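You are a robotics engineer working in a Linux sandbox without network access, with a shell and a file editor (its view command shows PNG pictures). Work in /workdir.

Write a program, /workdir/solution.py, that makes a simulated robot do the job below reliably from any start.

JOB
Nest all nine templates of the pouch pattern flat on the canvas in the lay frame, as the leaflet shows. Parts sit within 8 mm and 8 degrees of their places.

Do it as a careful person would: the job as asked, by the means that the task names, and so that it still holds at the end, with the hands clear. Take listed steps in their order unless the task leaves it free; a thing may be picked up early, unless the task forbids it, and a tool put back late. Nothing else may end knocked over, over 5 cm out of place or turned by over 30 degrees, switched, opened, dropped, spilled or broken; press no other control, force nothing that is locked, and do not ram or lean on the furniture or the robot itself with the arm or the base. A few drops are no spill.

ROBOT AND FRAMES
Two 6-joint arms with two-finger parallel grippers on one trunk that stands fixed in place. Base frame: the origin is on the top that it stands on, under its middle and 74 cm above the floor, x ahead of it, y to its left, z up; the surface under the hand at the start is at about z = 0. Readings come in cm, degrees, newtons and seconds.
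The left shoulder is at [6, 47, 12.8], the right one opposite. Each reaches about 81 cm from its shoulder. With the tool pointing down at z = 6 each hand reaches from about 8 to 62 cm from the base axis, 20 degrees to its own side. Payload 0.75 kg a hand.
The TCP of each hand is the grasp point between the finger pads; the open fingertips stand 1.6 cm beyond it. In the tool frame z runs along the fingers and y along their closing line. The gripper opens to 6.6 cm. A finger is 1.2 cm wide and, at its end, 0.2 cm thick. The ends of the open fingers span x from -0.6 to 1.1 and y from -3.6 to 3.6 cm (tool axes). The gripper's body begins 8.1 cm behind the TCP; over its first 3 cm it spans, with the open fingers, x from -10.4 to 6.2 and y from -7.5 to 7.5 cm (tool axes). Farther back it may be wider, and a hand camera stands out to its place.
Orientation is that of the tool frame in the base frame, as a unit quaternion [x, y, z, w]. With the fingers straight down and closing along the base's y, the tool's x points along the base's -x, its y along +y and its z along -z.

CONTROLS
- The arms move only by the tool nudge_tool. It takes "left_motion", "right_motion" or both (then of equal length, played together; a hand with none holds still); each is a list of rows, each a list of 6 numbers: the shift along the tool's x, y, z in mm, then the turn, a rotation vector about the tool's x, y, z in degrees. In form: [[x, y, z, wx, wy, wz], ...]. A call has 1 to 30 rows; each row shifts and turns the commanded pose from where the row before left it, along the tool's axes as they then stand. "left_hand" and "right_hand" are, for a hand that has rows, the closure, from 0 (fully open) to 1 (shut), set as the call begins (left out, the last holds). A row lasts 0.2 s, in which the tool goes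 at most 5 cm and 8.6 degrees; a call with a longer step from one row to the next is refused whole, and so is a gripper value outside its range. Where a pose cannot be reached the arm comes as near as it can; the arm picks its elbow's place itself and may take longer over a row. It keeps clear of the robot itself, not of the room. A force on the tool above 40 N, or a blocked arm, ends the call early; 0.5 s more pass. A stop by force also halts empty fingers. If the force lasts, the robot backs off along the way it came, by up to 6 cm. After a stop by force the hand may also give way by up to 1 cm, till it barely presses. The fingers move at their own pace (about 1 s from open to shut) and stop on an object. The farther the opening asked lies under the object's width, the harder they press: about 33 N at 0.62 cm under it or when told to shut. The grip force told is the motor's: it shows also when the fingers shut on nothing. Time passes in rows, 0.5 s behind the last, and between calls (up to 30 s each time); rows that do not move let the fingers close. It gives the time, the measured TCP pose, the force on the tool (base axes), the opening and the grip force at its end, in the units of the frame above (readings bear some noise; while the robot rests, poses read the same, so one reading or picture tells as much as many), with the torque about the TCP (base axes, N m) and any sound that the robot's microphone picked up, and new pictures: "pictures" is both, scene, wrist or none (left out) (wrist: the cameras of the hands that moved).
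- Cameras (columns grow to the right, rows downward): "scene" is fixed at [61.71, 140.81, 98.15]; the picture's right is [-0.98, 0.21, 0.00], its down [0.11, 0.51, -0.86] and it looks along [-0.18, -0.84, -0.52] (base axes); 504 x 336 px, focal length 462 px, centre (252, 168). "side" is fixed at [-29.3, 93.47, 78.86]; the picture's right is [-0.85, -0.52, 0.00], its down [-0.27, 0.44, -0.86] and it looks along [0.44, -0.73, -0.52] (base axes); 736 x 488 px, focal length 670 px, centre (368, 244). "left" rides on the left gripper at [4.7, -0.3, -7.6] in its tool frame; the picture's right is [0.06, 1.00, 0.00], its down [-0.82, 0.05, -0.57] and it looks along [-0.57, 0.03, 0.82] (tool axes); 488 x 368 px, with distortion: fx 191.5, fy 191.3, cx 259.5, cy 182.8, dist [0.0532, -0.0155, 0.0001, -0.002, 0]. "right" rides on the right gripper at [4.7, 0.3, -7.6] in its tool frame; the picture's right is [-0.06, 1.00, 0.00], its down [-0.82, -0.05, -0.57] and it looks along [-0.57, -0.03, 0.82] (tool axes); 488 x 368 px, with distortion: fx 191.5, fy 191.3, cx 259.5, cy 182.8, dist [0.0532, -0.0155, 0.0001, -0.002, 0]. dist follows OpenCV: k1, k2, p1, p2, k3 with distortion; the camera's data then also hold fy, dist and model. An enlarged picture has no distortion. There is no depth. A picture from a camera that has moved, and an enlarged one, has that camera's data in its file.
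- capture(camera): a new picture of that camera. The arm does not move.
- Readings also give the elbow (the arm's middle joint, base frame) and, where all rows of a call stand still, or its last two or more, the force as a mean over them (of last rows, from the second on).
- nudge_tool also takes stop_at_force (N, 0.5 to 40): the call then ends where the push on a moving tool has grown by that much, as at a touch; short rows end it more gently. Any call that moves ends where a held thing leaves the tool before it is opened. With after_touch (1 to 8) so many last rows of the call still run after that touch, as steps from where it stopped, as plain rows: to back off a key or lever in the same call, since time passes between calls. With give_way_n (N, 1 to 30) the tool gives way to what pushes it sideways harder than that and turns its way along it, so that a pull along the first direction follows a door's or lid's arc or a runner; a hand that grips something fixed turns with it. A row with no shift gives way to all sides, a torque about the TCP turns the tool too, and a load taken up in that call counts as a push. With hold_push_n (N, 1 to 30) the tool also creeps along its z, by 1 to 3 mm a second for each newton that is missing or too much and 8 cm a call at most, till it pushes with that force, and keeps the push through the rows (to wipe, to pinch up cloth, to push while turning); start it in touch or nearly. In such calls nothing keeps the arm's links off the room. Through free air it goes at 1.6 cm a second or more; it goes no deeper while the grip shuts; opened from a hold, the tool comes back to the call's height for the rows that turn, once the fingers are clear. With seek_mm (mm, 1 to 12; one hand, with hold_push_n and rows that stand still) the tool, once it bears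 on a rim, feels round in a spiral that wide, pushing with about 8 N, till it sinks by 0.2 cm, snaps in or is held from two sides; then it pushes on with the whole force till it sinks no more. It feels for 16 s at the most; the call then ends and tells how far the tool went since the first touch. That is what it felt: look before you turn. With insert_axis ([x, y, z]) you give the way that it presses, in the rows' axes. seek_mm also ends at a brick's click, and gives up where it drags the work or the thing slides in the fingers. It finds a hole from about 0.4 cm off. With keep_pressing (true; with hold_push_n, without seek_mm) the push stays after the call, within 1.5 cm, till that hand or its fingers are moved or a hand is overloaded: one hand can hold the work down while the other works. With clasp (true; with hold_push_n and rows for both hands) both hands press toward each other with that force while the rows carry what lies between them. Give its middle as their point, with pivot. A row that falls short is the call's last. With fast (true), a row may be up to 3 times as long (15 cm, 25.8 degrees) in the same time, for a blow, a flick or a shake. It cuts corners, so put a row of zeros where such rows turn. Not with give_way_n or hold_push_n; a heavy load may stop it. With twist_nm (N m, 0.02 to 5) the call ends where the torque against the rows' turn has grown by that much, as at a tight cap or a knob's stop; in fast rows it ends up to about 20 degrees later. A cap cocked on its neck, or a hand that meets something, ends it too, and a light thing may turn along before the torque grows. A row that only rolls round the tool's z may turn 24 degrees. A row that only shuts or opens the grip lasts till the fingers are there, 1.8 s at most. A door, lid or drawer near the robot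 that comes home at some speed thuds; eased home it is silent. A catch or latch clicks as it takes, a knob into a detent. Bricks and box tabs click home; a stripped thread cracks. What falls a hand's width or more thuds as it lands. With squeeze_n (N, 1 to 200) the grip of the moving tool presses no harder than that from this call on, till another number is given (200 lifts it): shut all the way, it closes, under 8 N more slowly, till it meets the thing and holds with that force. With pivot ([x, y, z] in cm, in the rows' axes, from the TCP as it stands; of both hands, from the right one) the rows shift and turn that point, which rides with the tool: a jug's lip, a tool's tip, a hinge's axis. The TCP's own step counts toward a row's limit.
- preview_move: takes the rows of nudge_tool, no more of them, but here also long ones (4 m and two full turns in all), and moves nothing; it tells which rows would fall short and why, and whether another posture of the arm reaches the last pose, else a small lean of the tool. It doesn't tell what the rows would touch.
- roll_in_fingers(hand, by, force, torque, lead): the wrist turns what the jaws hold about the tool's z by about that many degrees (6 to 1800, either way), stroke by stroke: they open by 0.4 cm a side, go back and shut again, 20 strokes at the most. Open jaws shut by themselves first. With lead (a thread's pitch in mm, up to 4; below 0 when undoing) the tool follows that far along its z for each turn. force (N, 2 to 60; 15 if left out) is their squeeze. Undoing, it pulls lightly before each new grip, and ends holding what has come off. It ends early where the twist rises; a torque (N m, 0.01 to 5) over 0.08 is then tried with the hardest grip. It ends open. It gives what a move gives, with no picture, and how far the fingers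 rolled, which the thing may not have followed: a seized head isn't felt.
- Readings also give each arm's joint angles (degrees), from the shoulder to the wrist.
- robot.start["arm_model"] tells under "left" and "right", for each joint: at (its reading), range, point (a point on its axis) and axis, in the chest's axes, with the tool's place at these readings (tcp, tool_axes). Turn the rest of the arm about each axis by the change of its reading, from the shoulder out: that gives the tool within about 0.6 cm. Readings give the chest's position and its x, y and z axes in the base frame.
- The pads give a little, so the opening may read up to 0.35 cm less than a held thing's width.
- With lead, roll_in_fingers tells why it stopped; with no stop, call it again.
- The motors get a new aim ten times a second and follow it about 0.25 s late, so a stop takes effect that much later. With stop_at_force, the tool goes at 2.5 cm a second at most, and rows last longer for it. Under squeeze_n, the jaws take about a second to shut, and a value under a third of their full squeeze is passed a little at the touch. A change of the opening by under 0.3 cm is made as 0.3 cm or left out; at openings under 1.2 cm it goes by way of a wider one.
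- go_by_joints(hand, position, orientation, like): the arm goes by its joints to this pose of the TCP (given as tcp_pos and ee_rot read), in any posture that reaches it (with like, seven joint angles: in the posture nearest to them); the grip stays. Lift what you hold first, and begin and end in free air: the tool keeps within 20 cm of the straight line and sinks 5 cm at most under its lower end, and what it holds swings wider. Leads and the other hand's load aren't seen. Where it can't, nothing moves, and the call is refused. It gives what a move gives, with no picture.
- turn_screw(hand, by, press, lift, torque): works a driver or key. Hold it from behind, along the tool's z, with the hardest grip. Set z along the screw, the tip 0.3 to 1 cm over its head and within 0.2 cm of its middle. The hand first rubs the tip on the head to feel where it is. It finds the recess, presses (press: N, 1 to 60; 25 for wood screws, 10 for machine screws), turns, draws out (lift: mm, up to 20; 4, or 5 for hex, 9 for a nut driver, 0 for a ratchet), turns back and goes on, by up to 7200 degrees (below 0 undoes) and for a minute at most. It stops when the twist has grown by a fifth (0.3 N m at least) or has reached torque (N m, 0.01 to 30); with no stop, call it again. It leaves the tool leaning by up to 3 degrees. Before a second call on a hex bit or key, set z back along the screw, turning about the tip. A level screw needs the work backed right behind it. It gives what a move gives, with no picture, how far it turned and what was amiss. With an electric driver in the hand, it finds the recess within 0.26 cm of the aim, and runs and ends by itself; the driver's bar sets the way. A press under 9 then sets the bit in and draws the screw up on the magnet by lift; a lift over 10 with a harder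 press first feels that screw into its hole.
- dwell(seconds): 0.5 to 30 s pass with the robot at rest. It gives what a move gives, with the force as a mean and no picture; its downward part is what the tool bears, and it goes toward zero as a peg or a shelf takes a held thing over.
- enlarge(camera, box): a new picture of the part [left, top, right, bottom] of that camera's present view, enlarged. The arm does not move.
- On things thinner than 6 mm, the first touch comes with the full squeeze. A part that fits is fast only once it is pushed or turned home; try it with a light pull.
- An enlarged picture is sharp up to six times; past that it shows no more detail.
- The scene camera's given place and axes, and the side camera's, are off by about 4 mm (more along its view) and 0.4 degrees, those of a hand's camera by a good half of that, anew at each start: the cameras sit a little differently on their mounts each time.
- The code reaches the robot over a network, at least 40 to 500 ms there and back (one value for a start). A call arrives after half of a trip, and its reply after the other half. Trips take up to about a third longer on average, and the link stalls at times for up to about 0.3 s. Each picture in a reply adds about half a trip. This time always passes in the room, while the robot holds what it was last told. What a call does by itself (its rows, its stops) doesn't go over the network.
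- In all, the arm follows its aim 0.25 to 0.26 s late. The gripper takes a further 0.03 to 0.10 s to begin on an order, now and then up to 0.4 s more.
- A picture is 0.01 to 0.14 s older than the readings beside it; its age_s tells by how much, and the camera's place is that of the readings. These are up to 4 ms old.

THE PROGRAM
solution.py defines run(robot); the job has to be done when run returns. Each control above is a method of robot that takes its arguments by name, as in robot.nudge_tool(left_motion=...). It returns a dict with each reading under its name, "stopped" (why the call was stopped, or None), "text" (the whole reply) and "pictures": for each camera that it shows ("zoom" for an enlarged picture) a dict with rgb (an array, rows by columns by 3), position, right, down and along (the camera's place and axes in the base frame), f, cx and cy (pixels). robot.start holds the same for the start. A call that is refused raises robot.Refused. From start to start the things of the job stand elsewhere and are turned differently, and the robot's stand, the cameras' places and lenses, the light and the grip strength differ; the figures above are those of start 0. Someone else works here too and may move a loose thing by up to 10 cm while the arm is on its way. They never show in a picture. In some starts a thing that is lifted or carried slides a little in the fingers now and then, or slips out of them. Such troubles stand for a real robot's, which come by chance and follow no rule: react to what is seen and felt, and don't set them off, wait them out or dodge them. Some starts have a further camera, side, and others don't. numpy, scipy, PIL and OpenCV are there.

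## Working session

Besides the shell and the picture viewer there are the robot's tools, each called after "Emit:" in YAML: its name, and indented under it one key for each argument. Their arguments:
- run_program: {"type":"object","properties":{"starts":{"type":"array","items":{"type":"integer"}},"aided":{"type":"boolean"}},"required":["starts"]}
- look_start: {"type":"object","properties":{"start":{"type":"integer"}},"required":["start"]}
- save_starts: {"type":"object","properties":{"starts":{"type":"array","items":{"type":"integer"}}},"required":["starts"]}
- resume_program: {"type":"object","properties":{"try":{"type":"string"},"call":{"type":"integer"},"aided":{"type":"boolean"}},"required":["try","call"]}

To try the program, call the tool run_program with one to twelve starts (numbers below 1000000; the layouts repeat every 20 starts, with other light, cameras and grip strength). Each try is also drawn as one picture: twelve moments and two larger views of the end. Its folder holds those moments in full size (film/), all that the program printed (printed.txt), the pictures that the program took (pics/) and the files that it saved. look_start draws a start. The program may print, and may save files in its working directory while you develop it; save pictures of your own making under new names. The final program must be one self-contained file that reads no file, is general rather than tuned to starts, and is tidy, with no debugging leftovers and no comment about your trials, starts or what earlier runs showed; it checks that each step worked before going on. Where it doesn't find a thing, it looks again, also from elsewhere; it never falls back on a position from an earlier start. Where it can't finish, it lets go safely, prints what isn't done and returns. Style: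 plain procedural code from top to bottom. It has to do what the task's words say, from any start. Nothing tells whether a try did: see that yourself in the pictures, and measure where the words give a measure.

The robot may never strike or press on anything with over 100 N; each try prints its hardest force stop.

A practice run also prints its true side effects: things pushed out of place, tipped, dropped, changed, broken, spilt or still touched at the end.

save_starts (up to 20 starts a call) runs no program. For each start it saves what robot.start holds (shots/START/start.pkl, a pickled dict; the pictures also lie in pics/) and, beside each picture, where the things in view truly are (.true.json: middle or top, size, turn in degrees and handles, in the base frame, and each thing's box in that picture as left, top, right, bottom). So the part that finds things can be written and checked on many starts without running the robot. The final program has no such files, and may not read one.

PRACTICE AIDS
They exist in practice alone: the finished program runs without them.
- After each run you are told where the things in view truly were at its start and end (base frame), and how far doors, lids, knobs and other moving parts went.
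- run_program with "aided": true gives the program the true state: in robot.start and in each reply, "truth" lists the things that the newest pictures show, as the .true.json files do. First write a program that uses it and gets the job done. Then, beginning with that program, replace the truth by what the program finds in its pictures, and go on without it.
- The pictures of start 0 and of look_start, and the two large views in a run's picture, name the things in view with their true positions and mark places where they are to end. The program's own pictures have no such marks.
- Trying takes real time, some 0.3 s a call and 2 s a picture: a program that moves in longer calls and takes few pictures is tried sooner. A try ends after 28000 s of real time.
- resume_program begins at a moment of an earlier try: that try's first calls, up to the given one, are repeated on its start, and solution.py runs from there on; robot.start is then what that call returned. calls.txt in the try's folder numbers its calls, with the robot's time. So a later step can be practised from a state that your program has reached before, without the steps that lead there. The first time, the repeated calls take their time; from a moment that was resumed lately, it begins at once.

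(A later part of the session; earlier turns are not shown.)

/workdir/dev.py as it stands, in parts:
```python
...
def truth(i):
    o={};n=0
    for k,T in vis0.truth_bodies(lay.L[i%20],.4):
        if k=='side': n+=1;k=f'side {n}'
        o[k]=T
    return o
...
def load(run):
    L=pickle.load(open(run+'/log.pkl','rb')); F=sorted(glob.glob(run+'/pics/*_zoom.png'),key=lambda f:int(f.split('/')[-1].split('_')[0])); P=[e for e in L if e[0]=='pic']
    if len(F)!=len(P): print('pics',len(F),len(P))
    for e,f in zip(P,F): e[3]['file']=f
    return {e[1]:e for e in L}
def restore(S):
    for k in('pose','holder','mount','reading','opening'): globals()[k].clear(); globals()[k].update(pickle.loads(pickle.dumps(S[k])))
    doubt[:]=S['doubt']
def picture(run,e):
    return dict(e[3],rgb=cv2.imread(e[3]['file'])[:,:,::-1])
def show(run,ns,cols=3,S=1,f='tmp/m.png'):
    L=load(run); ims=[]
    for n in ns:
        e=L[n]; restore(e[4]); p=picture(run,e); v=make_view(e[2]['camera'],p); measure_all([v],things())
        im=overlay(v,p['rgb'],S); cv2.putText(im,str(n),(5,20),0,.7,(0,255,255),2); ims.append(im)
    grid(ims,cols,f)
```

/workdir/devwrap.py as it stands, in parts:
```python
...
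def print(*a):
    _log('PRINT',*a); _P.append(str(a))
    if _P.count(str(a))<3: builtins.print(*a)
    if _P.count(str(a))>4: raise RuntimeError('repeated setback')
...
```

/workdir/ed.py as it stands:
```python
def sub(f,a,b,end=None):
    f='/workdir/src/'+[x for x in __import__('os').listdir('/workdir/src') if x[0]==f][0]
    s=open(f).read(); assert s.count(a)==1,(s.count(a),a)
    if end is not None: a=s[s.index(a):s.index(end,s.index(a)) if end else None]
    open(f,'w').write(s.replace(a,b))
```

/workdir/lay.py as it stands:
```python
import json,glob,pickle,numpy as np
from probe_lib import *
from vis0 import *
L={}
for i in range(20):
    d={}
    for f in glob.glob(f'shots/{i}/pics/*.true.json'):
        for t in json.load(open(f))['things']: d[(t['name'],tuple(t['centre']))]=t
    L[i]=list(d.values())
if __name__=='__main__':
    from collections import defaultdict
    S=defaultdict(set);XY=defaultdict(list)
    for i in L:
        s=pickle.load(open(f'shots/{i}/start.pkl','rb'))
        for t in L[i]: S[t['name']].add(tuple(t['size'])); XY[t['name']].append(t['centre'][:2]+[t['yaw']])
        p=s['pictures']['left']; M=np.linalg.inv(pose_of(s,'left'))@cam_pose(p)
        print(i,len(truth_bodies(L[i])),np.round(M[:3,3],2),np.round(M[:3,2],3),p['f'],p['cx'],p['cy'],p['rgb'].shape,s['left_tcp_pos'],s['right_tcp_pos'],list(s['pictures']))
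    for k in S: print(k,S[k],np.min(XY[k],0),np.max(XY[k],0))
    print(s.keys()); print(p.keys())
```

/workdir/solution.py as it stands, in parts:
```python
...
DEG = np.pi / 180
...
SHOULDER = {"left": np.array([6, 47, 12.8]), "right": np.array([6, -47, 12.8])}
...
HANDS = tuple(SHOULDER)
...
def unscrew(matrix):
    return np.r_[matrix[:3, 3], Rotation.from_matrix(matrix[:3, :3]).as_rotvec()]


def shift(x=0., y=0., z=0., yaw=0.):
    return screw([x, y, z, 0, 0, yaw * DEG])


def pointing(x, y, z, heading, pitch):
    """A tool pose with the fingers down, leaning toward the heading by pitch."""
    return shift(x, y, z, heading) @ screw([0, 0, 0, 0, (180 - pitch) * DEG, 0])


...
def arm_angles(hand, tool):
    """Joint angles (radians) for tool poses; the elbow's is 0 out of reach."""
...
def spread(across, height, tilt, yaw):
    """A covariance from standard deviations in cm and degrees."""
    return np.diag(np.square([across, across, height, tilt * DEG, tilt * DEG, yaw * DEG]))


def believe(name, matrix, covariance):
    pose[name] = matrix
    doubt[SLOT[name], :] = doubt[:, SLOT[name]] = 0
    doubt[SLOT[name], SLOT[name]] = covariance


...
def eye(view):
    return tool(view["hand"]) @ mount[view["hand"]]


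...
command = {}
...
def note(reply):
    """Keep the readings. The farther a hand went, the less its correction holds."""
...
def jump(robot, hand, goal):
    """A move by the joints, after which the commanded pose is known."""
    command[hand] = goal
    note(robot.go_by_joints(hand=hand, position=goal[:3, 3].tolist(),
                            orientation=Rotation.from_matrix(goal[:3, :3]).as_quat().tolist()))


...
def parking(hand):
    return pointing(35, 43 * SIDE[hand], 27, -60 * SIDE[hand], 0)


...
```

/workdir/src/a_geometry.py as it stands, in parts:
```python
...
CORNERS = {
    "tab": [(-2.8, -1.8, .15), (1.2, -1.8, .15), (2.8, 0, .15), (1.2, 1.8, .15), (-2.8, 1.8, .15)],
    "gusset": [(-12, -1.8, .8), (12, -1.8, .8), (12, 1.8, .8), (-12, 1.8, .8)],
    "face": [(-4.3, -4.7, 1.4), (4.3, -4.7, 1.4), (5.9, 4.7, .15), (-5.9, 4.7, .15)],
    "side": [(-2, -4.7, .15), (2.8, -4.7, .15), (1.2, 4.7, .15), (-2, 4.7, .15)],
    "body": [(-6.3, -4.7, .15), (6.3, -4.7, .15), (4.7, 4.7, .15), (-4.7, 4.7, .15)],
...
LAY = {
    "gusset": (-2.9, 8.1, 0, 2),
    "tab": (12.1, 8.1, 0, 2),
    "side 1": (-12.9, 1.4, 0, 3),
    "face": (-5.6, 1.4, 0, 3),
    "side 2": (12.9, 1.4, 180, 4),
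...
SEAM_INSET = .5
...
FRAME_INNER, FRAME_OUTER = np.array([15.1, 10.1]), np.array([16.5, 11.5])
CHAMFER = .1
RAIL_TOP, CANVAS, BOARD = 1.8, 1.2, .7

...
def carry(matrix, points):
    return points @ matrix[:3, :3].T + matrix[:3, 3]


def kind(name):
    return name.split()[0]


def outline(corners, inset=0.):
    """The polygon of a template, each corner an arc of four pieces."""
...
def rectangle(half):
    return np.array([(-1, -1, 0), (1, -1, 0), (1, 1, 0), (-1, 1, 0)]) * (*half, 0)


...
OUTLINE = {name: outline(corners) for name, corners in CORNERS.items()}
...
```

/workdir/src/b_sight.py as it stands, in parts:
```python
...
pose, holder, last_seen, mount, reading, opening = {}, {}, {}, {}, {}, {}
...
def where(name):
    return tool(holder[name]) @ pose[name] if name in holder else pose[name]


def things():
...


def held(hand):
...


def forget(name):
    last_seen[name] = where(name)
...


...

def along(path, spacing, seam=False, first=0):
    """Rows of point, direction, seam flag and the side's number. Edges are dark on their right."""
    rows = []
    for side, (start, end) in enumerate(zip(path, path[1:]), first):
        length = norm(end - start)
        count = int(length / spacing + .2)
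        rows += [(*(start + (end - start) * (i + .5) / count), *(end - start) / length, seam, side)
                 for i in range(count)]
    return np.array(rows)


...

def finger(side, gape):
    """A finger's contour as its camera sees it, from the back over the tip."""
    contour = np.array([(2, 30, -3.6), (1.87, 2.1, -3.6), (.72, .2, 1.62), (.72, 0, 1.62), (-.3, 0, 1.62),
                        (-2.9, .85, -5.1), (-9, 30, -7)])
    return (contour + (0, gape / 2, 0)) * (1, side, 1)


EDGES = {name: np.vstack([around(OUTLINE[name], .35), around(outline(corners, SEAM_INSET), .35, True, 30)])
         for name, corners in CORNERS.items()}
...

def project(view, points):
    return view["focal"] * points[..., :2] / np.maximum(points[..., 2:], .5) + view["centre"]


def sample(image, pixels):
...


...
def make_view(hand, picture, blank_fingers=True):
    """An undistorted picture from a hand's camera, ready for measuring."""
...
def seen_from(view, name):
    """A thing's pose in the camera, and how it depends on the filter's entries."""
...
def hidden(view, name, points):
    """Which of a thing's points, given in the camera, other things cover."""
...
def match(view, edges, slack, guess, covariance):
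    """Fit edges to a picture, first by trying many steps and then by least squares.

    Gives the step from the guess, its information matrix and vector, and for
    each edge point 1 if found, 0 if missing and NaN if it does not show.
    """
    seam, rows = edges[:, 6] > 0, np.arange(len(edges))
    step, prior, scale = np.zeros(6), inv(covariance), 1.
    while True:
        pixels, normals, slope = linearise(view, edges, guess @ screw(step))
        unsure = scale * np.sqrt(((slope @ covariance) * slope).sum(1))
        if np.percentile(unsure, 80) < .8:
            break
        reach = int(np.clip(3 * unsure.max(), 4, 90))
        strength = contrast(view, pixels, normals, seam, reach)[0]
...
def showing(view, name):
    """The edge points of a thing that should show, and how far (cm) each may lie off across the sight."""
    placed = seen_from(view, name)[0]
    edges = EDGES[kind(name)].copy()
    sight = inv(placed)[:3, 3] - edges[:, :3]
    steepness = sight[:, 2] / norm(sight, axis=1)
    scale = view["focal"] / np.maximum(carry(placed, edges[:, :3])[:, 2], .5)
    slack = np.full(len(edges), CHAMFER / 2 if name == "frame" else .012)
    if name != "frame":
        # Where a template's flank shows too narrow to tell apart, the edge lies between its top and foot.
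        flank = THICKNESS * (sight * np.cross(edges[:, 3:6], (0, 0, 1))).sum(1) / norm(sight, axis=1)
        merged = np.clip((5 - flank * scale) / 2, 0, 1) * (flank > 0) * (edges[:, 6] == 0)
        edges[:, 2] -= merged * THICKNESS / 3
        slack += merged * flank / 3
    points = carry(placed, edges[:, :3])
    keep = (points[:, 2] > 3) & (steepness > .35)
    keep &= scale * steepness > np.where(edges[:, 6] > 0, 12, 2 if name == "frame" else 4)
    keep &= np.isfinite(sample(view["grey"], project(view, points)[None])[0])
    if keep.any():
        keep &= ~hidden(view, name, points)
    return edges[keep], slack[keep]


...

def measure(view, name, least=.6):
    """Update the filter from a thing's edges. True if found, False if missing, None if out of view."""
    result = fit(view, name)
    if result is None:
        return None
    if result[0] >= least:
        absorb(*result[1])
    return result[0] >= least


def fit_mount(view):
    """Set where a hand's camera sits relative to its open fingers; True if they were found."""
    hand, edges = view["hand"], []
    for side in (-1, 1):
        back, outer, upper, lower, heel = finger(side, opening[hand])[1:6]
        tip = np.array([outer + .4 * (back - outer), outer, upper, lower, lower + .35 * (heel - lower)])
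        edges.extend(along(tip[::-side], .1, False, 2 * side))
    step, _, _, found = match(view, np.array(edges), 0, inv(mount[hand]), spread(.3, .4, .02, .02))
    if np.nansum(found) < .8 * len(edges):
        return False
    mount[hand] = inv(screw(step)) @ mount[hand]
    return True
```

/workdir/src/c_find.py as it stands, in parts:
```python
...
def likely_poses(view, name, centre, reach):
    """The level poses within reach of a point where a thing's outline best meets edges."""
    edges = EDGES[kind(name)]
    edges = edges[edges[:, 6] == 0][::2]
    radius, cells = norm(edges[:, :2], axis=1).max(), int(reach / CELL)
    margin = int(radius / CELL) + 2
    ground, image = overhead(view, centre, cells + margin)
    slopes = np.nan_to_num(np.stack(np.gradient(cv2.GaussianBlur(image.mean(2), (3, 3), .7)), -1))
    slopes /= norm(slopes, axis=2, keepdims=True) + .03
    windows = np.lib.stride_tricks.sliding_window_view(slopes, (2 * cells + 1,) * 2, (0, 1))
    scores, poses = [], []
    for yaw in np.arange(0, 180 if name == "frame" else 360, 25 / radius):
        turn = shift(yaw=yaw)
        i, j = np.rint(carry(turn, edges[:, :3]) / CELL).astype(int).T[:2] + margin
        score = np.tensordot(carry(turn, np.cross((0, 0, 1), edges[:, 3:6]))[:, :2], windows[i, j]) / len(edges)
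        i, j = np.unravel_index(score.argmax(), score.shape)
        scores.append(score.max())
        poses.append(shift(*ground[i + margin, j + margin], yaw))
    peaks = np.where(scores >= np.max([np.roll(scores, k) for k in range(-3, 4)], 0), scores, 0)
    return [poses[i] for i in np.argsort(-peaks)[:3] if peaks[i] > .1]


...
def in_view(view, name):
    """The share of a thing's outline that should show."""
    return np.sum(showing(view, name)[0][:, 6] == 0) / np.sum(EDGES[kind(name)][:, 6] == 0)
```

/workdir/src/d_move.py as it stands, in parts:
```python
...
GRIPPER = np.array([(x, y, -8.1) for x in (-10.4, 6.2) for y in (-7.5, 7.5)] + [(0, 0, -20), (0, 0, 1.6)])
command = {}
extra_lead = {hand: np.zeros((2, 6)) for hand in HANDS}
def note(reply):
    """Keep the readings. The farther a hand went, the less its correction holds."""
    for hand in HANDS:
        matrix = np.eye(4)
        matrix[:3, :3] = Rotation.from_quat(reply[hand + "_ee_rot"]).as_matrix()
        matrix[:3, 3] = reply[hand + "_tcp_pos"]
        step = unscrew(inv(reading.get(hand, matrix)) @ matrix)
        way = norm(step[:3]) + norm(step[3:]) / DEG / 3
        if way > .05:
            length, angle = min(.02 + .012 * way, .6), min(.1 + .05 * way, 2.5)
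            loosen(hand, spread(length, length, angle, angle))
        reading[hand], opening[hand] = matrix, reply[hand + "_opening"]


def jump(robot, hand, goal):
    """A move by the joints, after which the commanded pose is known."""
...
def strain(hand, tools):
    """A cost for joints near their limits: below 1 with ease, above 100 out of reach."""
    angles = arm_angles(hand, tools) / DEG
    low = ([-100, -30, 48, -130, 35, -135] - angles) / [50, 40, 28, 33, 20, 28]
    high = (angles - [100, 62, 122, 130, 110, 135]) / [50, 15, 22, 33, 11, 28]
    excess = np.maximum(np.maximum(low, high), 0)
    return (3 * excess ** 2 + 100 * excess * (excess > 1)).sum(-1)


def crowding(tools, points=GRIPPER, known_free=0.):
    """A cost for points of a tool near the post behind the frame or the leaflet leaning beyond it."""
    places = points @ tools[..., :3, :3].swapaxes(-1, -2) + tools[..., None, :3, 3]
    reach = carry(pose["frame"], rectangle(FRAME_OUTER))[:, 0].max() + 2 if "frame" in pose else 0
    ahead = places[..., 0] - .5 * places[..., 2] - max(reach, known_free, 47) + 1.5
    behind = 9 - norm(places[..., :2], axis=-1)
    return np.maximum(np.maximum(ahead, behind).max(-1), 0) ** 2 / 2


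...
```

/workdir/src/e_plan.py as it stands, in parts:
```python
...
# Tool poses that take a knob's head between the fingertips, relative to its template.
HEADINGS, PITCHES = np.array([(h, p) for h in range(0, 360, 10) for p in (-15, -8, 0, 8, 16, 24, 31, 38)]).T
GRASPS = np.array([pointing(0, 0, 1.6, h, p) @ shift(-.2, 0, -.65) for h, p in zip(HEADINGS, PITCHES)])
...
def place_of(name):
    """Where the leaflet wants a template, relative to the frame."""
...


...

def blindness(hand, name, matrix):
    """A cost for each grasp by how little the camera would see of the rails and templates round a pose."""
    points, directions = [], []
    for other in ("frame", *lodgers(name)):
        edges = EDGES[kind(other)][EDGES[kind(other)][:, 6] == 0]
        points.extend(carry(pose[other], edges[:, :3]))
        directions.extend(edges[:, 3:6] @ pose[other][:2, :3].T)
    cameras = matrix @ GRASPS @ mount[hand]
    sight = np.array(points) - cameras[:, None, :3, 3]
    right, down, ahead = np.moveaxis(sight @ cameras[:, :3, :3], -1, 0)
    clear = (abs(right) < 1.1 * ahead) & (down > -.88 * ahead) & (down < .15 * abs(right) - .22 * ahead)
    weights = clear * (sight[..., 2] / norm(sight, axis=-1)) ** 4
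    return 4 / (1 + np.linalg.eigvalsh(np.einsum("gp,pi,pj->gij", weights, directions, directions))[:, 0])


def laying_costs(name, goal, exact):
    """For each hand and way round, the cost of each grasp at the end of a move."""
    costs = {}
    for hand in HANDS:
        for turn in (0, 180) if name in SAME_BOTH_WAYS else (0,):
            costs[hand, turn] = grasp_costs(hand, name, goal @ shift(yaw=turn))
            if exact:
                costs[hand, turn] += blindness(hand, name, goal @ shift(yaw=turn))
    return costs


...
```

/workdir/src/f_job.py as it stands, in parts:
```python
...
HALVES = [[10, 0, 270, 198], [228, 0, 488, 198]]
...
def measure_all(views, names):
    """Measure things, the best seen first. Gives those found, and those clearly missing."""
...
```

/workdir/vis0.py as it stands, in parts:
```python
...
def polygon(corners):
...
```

View /workdir/tmp/m.png

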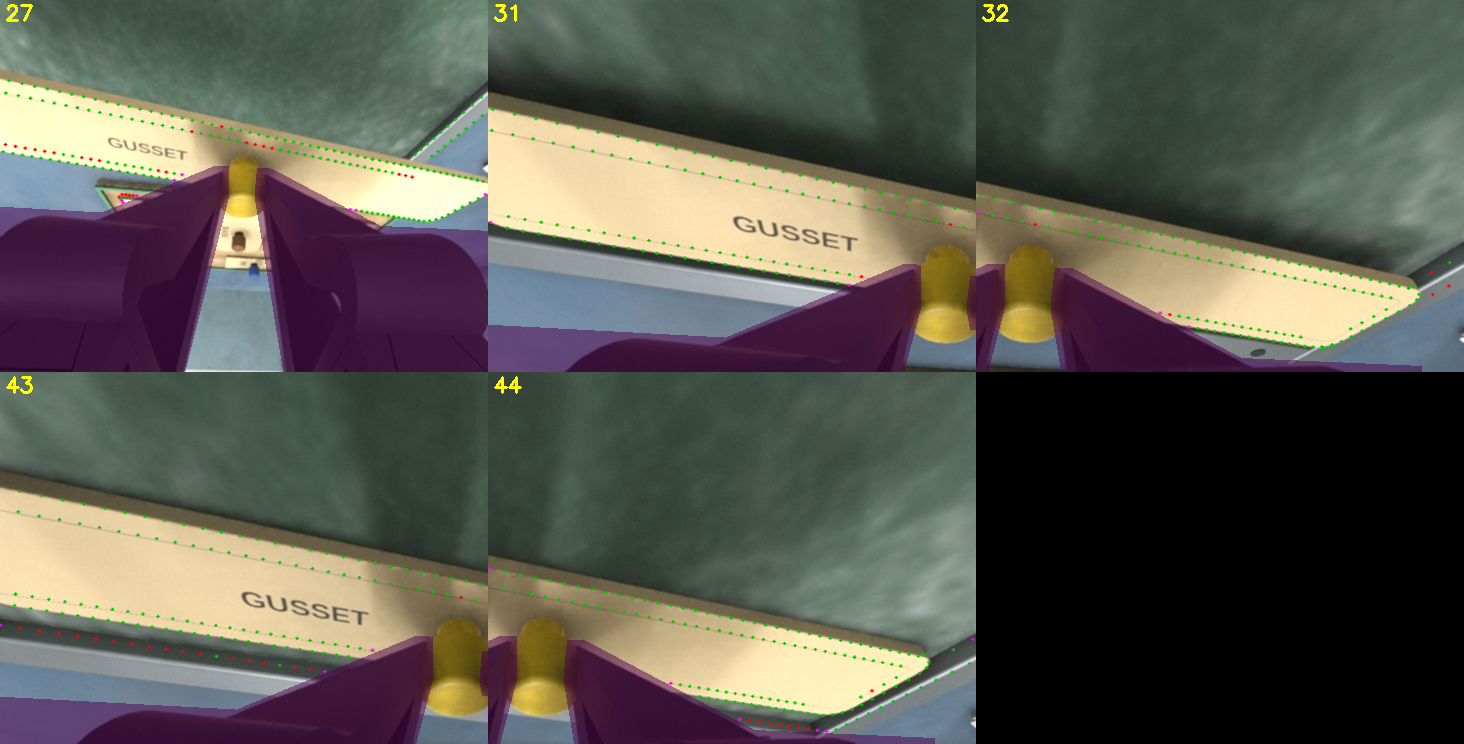

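```bash
cd /workdir && grep -n "STOP" runs/011_start1/trace.txt | head -3 | cut -c1-420; grep -v "  look\|  settle\|found\|bring" runs/011_start1/trace.txt | tail -22 | cut -c1-120; cat > t30.py <<'E'
exec(open('dev.py').read())
show('runs/011_start2',[29,36,37,45,67,68],cols=3,S=1)
E
python t30.py
```

```text
162:196 352s STOP t: 352.5; left_tcp_pos: [20.69, 43.64, 9.35]; left_ee_rot: [0.631, 0.772, 0.043, -0.06]; left_contact_force: [0.6, 1.1, 2.1]; left_ft_torque: [-0.03, 0.06, -0.05]; left_opening: 3.85; left_finger_force: 0.1; left_joint angles: [21.9, -31.6, 0.0, 146.0, -7.2, 70.9, -53.9]; left_elbow: [-3.9, 51.0, 41.51]; lef
166:201 359s STOP t: 358.8; left_tcp_pos: [21.02, 43.63, 8.41]; left_ee_rot: [0.63, 0.773, 0.046, -0.059]; left_contact_force: [1.7, 1.3, 2.3]; left_ft_torque: [0.03, 0.06, -0.04]; left_opening: 3.85; left_finger_force: 0.1; left_joint angles: [21.8, -30.0, 0.0, 146.9, -7.7, 68.2, -53.5]; left_elbow: [-3.09, 50.7, 41.81]; lef
170:206 365s STOP t: 365.1; left_tcp_pos: [20.95, 43.66, 8.7]; left_ee_rot: [0.628, 0.774, 0.046, -0.058]; left_contact_force: [1.1, 0.8, 2.0]; left_ft_torque: [0.02, 0.08, -0.03]; left_opening: 3.85; left_finger_force: 0.1; left_joint angles: [21.7, -30.6, 0.0, 146.7, -7.5, 68.9, -53.4]; left_elbow: [-3.41, 50.8, 41.69]; lef

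Traceback (most recent call last):
  File "solution.py", line 1221, in run
    try: _run(_R(robot))
         ~~~~^^^^^^^^^^^
  File "solution.py", line 1167, in run
    print(setback)
    ~~~~~^^^^^^^^^
  File "solution.py", line 1218, in print
    if _P.count(str(a))>4: raise RuntimeError('repeated setback')
                           ^^^^^^^^^^^^^^^^^^^^^^^^^^^^^^^^^^^^^^
RuntimeError: repeated setback

218 380s END gusset [-0.17  0.16  0.04 -0.24  0.12  0.06]
218 380s END tab [ 0.13  0.1   0.02  0.64 -0.27 -0.01]
218 380s END side 1 [-0.19  0.09  0.03  0.24 -0.73  0.08]
218 380s END face [-0.3   0.27  0.05  0.38 -0.33  0.38]
218 380s END side 2 [-0.04 -0.23  0.02 -0.11 -0.16  0.31]
218 380s END body [-0.06  0.32  0.13  1.2  -0.06  0.36]
218 380s END pocket [-11.96 -33.66  -0.51   0.02  -0.02 143.29]
218 380s END sole [-2.64 36.3  -0.47 -0.02  0.04 80.  ]
218 380s END flap [   0.03  -27.16   -0.5     0.04    0.02 -109.46]
```

View /workdir/tmp/m.png

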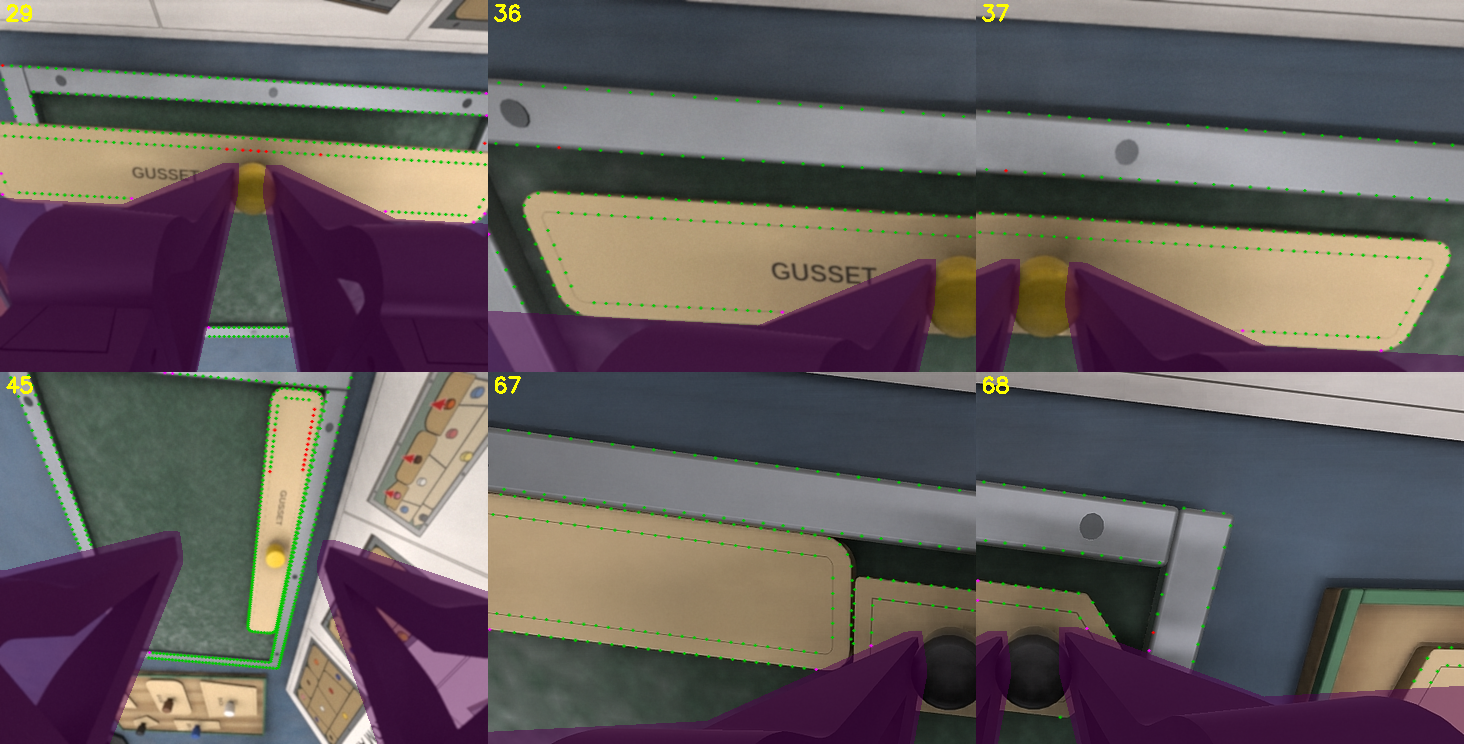

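```bash
cd /workdir && cat src/[a-e]_*.py > solution.py && cat >> solution.py <<'E'
import pickle
def run(robot):
    for hand in HANDS:
        believe(hand, np.eye(4), spread(.6, .6, 3, 3))
    note(robot.start)
    for hand in HANDS:
        jump(robot, hand, parking(hand))
    out=[]
    hand='left'
    for bearing in (-10,):
      for r in (11,13,15,17,19,21):
        for head in (0,45,90,135,-45,-90,-135):
          for pitch in (-15,0,16):
            x,y=SHOULDER[hand][:2]+r*np.array([np.cos(bearing*DEG),np.sin(bearing*DEG)])
            goal=pointing(x,y,3.3,bearing+head,pitch)
            start=command[hand]
            rows=[]
            for g in (shift(z=8)@goal,goal):
                step=unscrew(inv(start)@g); rows.append([*step[:3]*10,*step[3:]/DEG]); start=g
            try: t=robot.preview_move(left_motion=np.array(rows).tolist())['text']
            except robot.Refused as e: t='REF '+str(e)
            out.append((r,head,pitch,arm_angles(hand,goal)/DEG,t))
    pickle.dump(out,open('probe.pkl','wb'))
E
```

```text
(no output)
```

Emit:
run_program:
  starts: [0]

```text
start 0: the program ran to its end; ended at 10 s after 128 calls; force stops 0; side effects: none; picture: runs/012_start0/film.png
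truly, at the start (base frame, cm): lay frame middle [33.5, -0.1, 1.0], turned -8.0 degrees; gusset template middle [35.1, 37.3, 2.1], turned -3.0 degrees; tab template middle [24.8, -35.9, 2.1], turned -1.0 degrees; side template middle [38.4, -37.1, 2.1], turned -91.0 degrees; face panel template middle [44.3, 25.8, 2.1], turned 87.0 degrees; body panel template middle [46.3, -26.7, 2.1], turned -91.0 degrees; side template middle [24.8, -25.0, 2.1], turned -1.0 degrees; flap template middle [33.4, 26.4, 2.1], turned 87.0 degrees; sole panel template middle [35.2, -26.1, 2.1], turned -91.0 degrees; pocket template middle [22.5, 30.1, 2.1], turned -60.0 degrees; pouch fittings board middle [36.5, -30.0, 0.6], turned -91.0 degrees; pouch parts board middle [34.8, 29.8, 0.6], turned -93.0 degrees; pouch leaflet middle [66.0, 7.8, 13.3], turned -93.0 degrees
truly, at the end (base frame, cm): lay frame middle [33.5, -0.1, 1.0], turned -8.0 degrees; gusset template middle [35.1, 37.3, 2.1], turned -3.0 degrees; tab template middle [24.8, -35.9, 2.1], turned -1.0 degrees; side template middle [38.4, -37.1, 2.1], turned -91.0 degrees; face panel template middle [44.3, 25.8, 2.1], turned 87.0 degrees; body panel template middle [46.3, -26.7, 2.1], turned -91.0 degrees; side template middle [24.8, -25.0, 2.1], turned -1.0 degrees; flap template middle [33.4, 26.4, 2.1], turned 87.0 degrees; sole panel template middle [35.2, -26.1, 2.1], turned -91.0 degrees; pocket template middle [22.5, 30.1, 2.1], turned -60.0 degrees; pouch parts board middle [34.8, 29.8, 0.6], turned -93.0 degrees; pouch fittings board middle [36.5, -30.0, 0.6], turned -91.0 degrees
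```

```bash
cd /workdir && python - <<'E'
import pickle,numpy as np,re,collections
np.set_printoptions(precision=0,suppress=True)
o=pickle.load(open('runs/012_start0/probe.pkl','rb'))
c=collections.OrderedDict()
for r,h,p,a,t in o:
    k=re.sub(r'[-\d.]+','#',t); c.setdefault(k,[]).append((r,h,p,a,t))
for k,v in c.items():
    print(len(v),v[0][4][:420])
    if len(v)<70: print('   ',[(r,h,p,int(a[1]),int(a[2])) for r,h,p,a,t in v])
E
```

```text
40 left hand would fall short: row 2 (row 2: the arm would meet the robot's body; short by 7.1 cm and 0.0 degrees; no clear posture reaches the last pose from here)
    [(11, 0, -15, -11, 143), (11, 0, 0, -26, 150), (11, 0, 16, -46, 158), (11, 45, -15, -13, 145), (11, 45, 0, -26, 150), (11, 45, 16, -35, 155), (11, 90, -15, -21, 150), (11, 90, 0, -26, 150), (11, 90, 16, -21, 150), (11, -45, -15, -13, 145), (11, -45, 0, -26, 150), (11, -45, 16, -35, 155), (11, -90, -15, -21, 150), (11, -90, 0, -26, 150), (11, -90, 16, -21, 150), (11, -135, -15, -35, 155), (11, -135, 0, -26, 150), (11, -135, 16, -13, 145), (13, 45, -15, -9, 142), (13, 45, 0, -20, 148), (13, 45, 16, -28, 153), (13, 90, -15, -16, 147), (13, 90, 0, -20, 148), (13, 90, 16, -16, 147), (13, -45, -15, -9, 142), (13, -45, 0, -20, 148), (13, -45, 16, -28, 153), (13, -90, -15, -16, 147), (13, -90, 0, -20, 148), (13, -90, 16, -16, 147), (13, -135, -15, -28, 153), (13, -135, 0, -20, 148), (13, -135, 16, -8, 141), (15, 90, -15, -12, 144), (15, 90, 0, -15, 144), (15, 90, 16, -11, 144), (15, -45, 16, -22, 150), (15, -90, -15, -12, 144), (15, -90, 0, -15, 144), (15, -90, 16, -11, 144)]
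7 left hand would fall short: row 1, 2 (row 1: joint 6 at its end (1 is at the shoulder); short by 7.8 cm and 57.0 degrees; no clear posture reaches the last pose from here)
    [(11, 135, -15, -35, 155), (11, 135, 0, -26, 150), (11, 135, 16, -13, 145), (13, 135, -15, -28, 153), (13, 135, 0, -20, 148), (13, 135, 16, -8, 141), (15, 135, -15, -22, 150)]
47 every row is in reach
    [(13, 0, -15, -6, 140), (15, 0, -15, -2, 136), (15, 0, 0, -15, 144), (17, 0, -15, 0, 132), (17, 0, 0, -10, 141), (17, 0, 16, -23, 151), (17, 45, -15, -1, 135), (17, 45, 0, -10, 141), (17, -45, -15, -1, 135), (17, -135, 0, -10, 141), (17, -135, 16, 0, 134), (19, 0, -15, 4, 128), (19, 0, 0, -6, 138), (19, 0, 16, -17, 148), (19, 45, -15, 2, 131), (19, 45, 0, -6, 138), (19, 45, 16, -12, 144), (19, 90, -15, -3, 137), (19, 90, 0, -6, 138), (19, 90, 16, -3, 137), (19, -45, -15, 2, 131), (19, -45, 0, -6, 138), (19, -45, 16, -12, 144), (19, -90, -15, -3, 137), (19, -90, 0, -6, 138), (19, -90, 16, -3, 137), (19, -135, -15, -12, 144), (19, -135, 0, -6, 138), (19, -135, 16, 3, 130), (21, 0, -15, 7, 125), (21, 0, 0, -2, 134), (21, 0, 16, -12, 144), (21, 45, -15, 5, 127), (21, 45, 0, -2, 134), (21, 45, 16, -8, 141), (21, 90, -15, 0, 133), (21, 90, 0, -2, 134), (21, 90, 16, 0, 133), (21, -45, -15, 5, 127), (21, -45, 0, -2, 134), (21, -45, 16, -8, 141), (21, -90, -15, 0, 133), (21, -90, 0, -2, 134), (21, -90, 16, 0, 133), (21, -135, -15, -7, 140), (21, -135, 0, -2, 134), (21, -135, 16, 6, 127)]
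21 left hand would fall short: row 2 (row 2: the arm would meet the robot's body; short by 1.4 cm and 0.0 degrees; no clear posture reaches the last pose from here; it does with the tool turned by [-9.0, 12.0, 0.0] degrees about the base axes)
    [(13, 0, 0, -20, 148), (13, 0, 16, -38, 156), (15, 0, 16, -30, 154), (15, 45, -15, -5, 138), (15, 45, 0, -15, 144), (15, 45, 16, -22, 150), (15, -45, -15, -5, 138), (15, -45, 0, -15, 144), (15, -135, -15, -22, 150), (15, -135, 0, -15, 144), (15, -135, 16, -4, 138), (17, 45, 16, -17, 147), (17, 90, -15, -7, 140), (17, 90, 0, -10, 141), (17, 90, 16, -7, 140), (17, -45, 0, -10, 141), (17, -45, 16, -17, 147), (17, -90, -15, -7, 140), (17, -90, 0, -10, 141), (17, -90, 16, -7, 140), (17, -135, -15, -17, 147)]
4 left hand would fall short: row 1, 2 (row 1: joint 6 at its end (1 is at the shoulder); short by 6.1 cm and 51.0 degrees; no clear posture reaches the last pose from here; it does with the tool turned by [-17.0, 25.0, 0.0] degrees about the base axes)
    [(15, 135, 0, -15, 144), (15, 135, 16, -4, 138), (17, 135, -15, -17, 147), (17, 135, 0, -10, 141)]
7 left hand would fall short: row 1, 2 (row 1: joint 6 at its end (1 is at the shoulder); short by 5.0 cm and 44.0 degrees; another posture of the arm reaches the last pose)
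    [(17, 135, 16, 0, 134), (19, 135, -15, -12, 144), (19, 135, 0, -6, 138), (19, 135, 16, 3, 130), (21, 135, -15, -7, 140), (21, 135, 0, -2, 134), (21, 135, 16, 6, 127)]
```

```bash
cd /workdir && cat > t31.py <<'E'
exec(open('dev.py').read())
o=pickle.load(open('runs/012_start0/probe.pkl','rb'))
D=[(pointing(*(SHOULDER['left'][:2]+r*np.array([np.cos(-10*DEG),np.sin(-10*DEG)])),3.3,-10+h,p),'body' in t) for r,h,p,a,t in o if 'joint 6' not in t]
T=np.array([d[0] for d in D]); bad=np.array([d[1] for d in D])
res=[]
for x in np.arange(0,7,.5):
  for y in np.arange(3,10,.5):
    for z in (-6,-7,-8,-9,-10,-11):
      for x0 in (-1,0,1):
        P=np.array([(x0+a*x,b*y,z) for a in(-1,0,1) for b in (-1,0,1)])
        d=norm((P@T[:,:3,:3].swapaxes(1,2)+T[:,None,:3,3])[...,:2]-SHOULDER['left'][:2],axis=2).min(1)
        res.append((d[~bad].min()-d[bad].max(),x0,x,y,z,d[bad].max()))
for r in sorted(res)[::-1][:5]: print(np.array(r))
rs=sorted((norm(T[:2,3]-SHOULDER['left' if T[1,3]>0 else 'right'][:2]),i,n) for i in range(20) for n,T in truth(i).items() if n!='frame')
print([(round(a,1),b,c) for a,b,c in rs[:8]])
print({t['name']:(t['size'],t['centre'][2]) for t in lay.L[0]})
# screws
for run in ('runs/011_start2','runs/011_start1'):
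  L=load(run); out=[]
  for n,e in L.items():
    if e[0]!='pic' or 'frame' not in e[4]['pose'] or e[2]['box'] not in HALVES: continue
    restore(e[4]); p=picture(run,e); v=make_view(e[2]['camera'],p); measure_all([v],things())
    placed=seen_from(v,'frame')[0]
    for sx in(-13,0,13):
      for sy in(-10.8,10.8):
        st=np.arange(-.55,.56,.02); g=np.stack(np.broadcast_arrays(st[:,None]+sx,st+sy,0),-1); c=carry(placed,g)
        s=inv(placed)[:3,3]-(sx,sy,0)
        if s[2]/norm(s)<.8 or hidden(v,'frame',c[::11,::11].reshape(-1,3)).any(): continue
        im=sample(v['grey'],project(v,c))
        if not np.isfinite(im).all(): continue
        bg=np.median(im[[0,-1]]); fg=np.median(im[24:32,24:32]); m=im<(bg+fg)/2
        out.append((sx,sy,*g[m].mean(0)[:2],np.sqrt(m.sum()*.0004/np.pi),fg/bg))
  out=np.array(out)
  for k in set(map(tuple,out[:,:2])):
    a=out[(out[:,:2]==k).all(1)]; print(len(a),np.median(a,0))
E
python t31.py
```

```text
[ 0.    0.    2.5   7.   -7.   10.76]
[ 0.    0.    2.5   6.5  -6.   11.01]
[ 0.    0.    2.5   6.5  -7.   11.01]
[ 0.    0.    2.5   6.   -6.   11.26]
[ 0.    0.    2.5   6.   -7.   11.26]
[(np.float64(14.9), 12, 'pocket'), (np.float64(15.0), 1, 'pocket'), (np.float64(15.1), 17, 'pocket'), (np.float64(17.2), 17, 'tab'), (np.float64(18.2), 3, 'pocket'), (np.float64(18.5), 12, 'tab'), (np.float64(18.6), 16, 'tab'), (np.float64(18.8), 4, 'tab')]
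{'lay frame': ([33.0, 23.0, 1.9], 1.0), 'gusset template': ([24.0, 3.6, 2.7], 2.1), 'tab template': ([5.5, 3.6, 2.7], 2.1), 'side template': ([4.7, 9.4, 2.7], 2.1), 'face panel template': ([11.7, 9.4, 2.7], 2.1), 'body panel template': ([12.5, 9.4, 2.7], 2.1), 'flap template': ([10.8, 6.4, 2.7], 2.1), 'sole panel template': ([11.8, 6.4, 2.7], 2.1), 'pocket template': ([6.8, 6.4, 2.7], 2.1), 'pouch fittings board': ([22.0, 32.0, 1.1], 0.6), 'pouch parts board': ([22.0, 32.0, 1.1], 0.6), 'pouch leaflet': ([42.0, 19.3, 26.5], 13.3)}
2 [  0.   -10.8    0.   -10.83   0.31   0.63]
5 [ 13.   -10.8   12.98 -10.79   0.3    0.55]
3 [13.   10.8  13.01 10.8   0.31  0.68]
3 [ 0.   10.8  -0.19 10.78  0.31  0.67]Traceback (most recent call last):
  File "/workdir/t31.py", line 34, in <module>
    for k in set(map(tuple,out[:,:2])):
                           ~~~^^^^^^
IndexError: too many indices for array: array is 1-dimensional, but 2 were indexed
```

```bash
cd /workdir && cp -r src src_v1 && cat > /tmp/e.py <<'E'
exec(open('/workdir/ed.py').read())
sub('a','''CHAMFER = .1
RAIL_TOP, CANVAS, BOARD = 1.8, 1.2, .7''','''SCREWS, SCREW_RADIUS = [(x, y) for x in (-13, 0, 13) for y in (-10.8, 10.8)], .3
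CHAMFER = .1
RAIL_TOP, CANVAS, BOARD = 1.8, 1.24, .7''')
sub('b','''def along(path, spacing, seam=False, first=0):''','''OUTER, SEAM, SCREW = range(3)


def along(path, spacing, sort=OUTER, first=0):
    """Rows of point, direction, sort of edge and the side's number. Edges are dark on their right."""
    rows = []
    for side, (start, end) in enumerate(zip(path, path[1:]), first):
        length = norm(end - start)
        count = int(length / spacing + .2)
        rows += [(*(start + (end - start) * (i + .5) / count), *(end - start) / length, sort, side)
                 for i in range(count)]
    return np.array(rows)


def around(polygon, spacing, sort=OUTER, first=0):
    return along(np.vstack([polygon, polygon[:1]]), spacing, sort, first)


def screw_head(x, y, side):
    angles = np.arange(8) * np.pi / 4
    return [(x + SCREW_RADIUS * c, y + SCREW_RADIUS * s, 0, s, -c, 0, SCREW, side)
            for c, s in zip(np.cos(angles), np.sin(angles))]


''','def finger(')
sub('b','''EDGES = {name''','''EDGES = {name: np.vstack([around(OUTLINE[name], .35), around(outline(corners, SEAM_INSET), .35, SEAM, 30)])
         for name, corners in CORNERS.items()}
EDGES["frame"] = np.vstack([around(rectangle(FRAME_OUTER - CHAMFER / 2) - (0, 0, CHAMFER / 2), .5),
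                            around(rectangle(FRAME_INNER + CHAMFER / 2)[::-1] - (0, 0, CHAMFER / 2), .5, OUTER, 4),
                            *(screw_head(x, y, 8 + i) for i, (x, y) in enumerate(SCREWS))])


''','def project(')
sub('b','seam, rows = edges[:, 6] > 0,','seam, rows = edges[:, 6] == SEAM,')
sub('b','(flank > 0) * (edges[:, 6] == 0)','(flank > 0) * (edges[:, 6] == OUTER)')
sub('b','np.where(edges[:, 6] > 0, 12, 2 if name == "frame" else 4)','np.where(edges[:, 6] != OUTER, 12, 2 if name == "frame" else 4)')
sub('b','along(tip[::-side], .1, False, 2 * side)','along(tip[::-side], .1, OUTER, 2 * side)')
sub('b','def measure(view, name, least=.6):','def measure(view, name, least=.7):')
sub('c','edges = edges[edges[:, 6] == 0][::2]','edges = edges[edges[:, 6] == OUTER][::2]')
sub('c','[:, 6] == 0) / np.sum(EDGES[kind(name)][:, 6] == 0)','[:, 6] == OUTER) / np.sum(EDGES[kind(name)][:, 6] == OUTER)')
sub('d','''        reading[hand], opening[hand] = matrix, reply[hand + "_opening"]
''','''        reading[hand], opening[hand] = matrix, reply[hand + "_opening"]
        if held(hand) and opening[hand] < 1.2:
            forget(held(hand))
''')
sub('d','''command = {}''','''FINGER_RAIL = np.array([(x, y, -7) for x in (-2.5, 2.5) for y in (-7, 0, 7)])
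command = {}''')
sub('d','''    """A cost for joints near their limits: below 1 with ease, above 100 out of reach."""''','''    """A cost for joints near their limits and a gripper near its arm's foot: below 1 with ease, above 100 out of reach."""
    places = FINGER_RAIL @ tools[..., :3, :3].swapaxes(-1, -2) + tools[..., None, :3, 3]
    near = (13.2 - norm(places[..., :2] - SHOULDER[hand][:2], axis=-1).min(-1)) / 1.7
    angles = arm_angles(hand, tools) / DEG
    low = ([-100, -30, 48, -130, 35, -135] - angles) / [50, 40, 28, 33, 20, 28]
    high = (angles - [100, 62, 125, 130, 110, 135]) / [50, 15, 27, 33, 11, 28]
    excess = np.maximum(np.c_[np.maximum(low, high), near], 0)
    return (3 * excess ** 2 + 100 * excess * (excess > 1)).sum(-1)


''','def crowding(')
sub('e','(-15, -8, 0, 8, 16, 24, 31, 38)','(-23, -15, -8, 0, 8, 16, 24, 31, 38)')
sub('e','''def blindness(hand, name, matrix):''','''def blindness(hand, name, matrix):
    """A cost for each grasp by how little the camera would see of the frame and the earlier templates."""
    points, directions = [], []
    for other in ("frame", *(other for other in LAY if LAY[other][3] < LAY[name][3])):
        placed = pose["frame"] if other == "frame" else pose["frame"] @ place_of(other)
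        edges = EDGES[kind(other)][EDGES[kind(other)][:, 6] != SEAM]
        points.extend(carry(placed, edges[:, :3]))
        directions.extend(edges[:, 3:6] @ placed[:2, :3].T)
    cameras = matrix @ GRASPS @ mount[hand]
    sight = np.array(points) - cameras[:, None, :3, 3]
    right, down, ahead = np.moveaxis(sight @ cameras[:, :3, :3], -1, 0)
    clear = (abs(right) < 1.1 * ahead) & (down > -.88 * ahead) & (down < .15 * abs(right) - .22 * ahead)
    weights = clear * (sight[..., 2] / norm(sight, axis=-1)) ** 4
    weakest = np.linalg.eigvalsh(np.einsum("gp,pi,pj->gij", weights, directions, directions))[:, 0]
    return 12 / (1 + weakest) ** 1.6


''','def laying_costs(')
E
python /tmp/e.py; cat t19.py
```

```text
exec(open('dev.py').read())
def leaf_clear(i,pts):
    L=[t for t in lay.L[i] if t['name']=='pouch leaflet']
    if not L: return 99
    T=shift(*L[0]['centre'][:2],0,L[0]['yaw']+90); p=carry(inv(T),pts)
    return np.maximum((-9.65+.5*p[:,2]-p[:,0])*.89,abs(p[:,1])-21).min()
for i in range(20):
    reset(); TR=truth(i); t0=time.time()
    for n,T in TR.items(): believe(n,T,spread(.05,.01,.03,.3))
    if len(TR)<10: print(i,'incomplete truth',[n for n in LAY if n not in TR])
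    choose_frame_end(); out=[]; lc=99
    for n in LAY:
        if n not in pose: continue
        for rep in range(3):
            c,h,G,turn,spot=plan(n); rest=resting_pose(n) if spot is None else spot; e,room=entry_pose(n,rest)
            goal=pose['frame']@rest@shift(yaw=turn); A=shift(z=HOVER)@pose[n]@G; B=shift(z=HOVER)@goal@G; ld=carry(inv(G),OUTLINE[kind(n)])
            rc,path=route(h,A,B,ld)
            lc=min(lc,*[leaf_clear(i,carry(T,np.vstack([GRIPPER,ld]))) for T in path+[pose[n]@G,goal@G]])
            out.append(f"{n[:2]}{h[0].upper()}{c:.0f}/{rc:.0f}p{np.degrees(np.arccos(-G[2,2])):.0f}"+('*' if spot is not None else ''))
            if i==0: print(n,(rest[:2,3]-place_of(n)[:2,3]),e[:2,3]-rest[:2,3],round(room,2))
            pose[n]=goal
            if spot is None: break
    print(i,f'{time.time()-t0:.0f}s leaf {lc:.1f}',*out)
```

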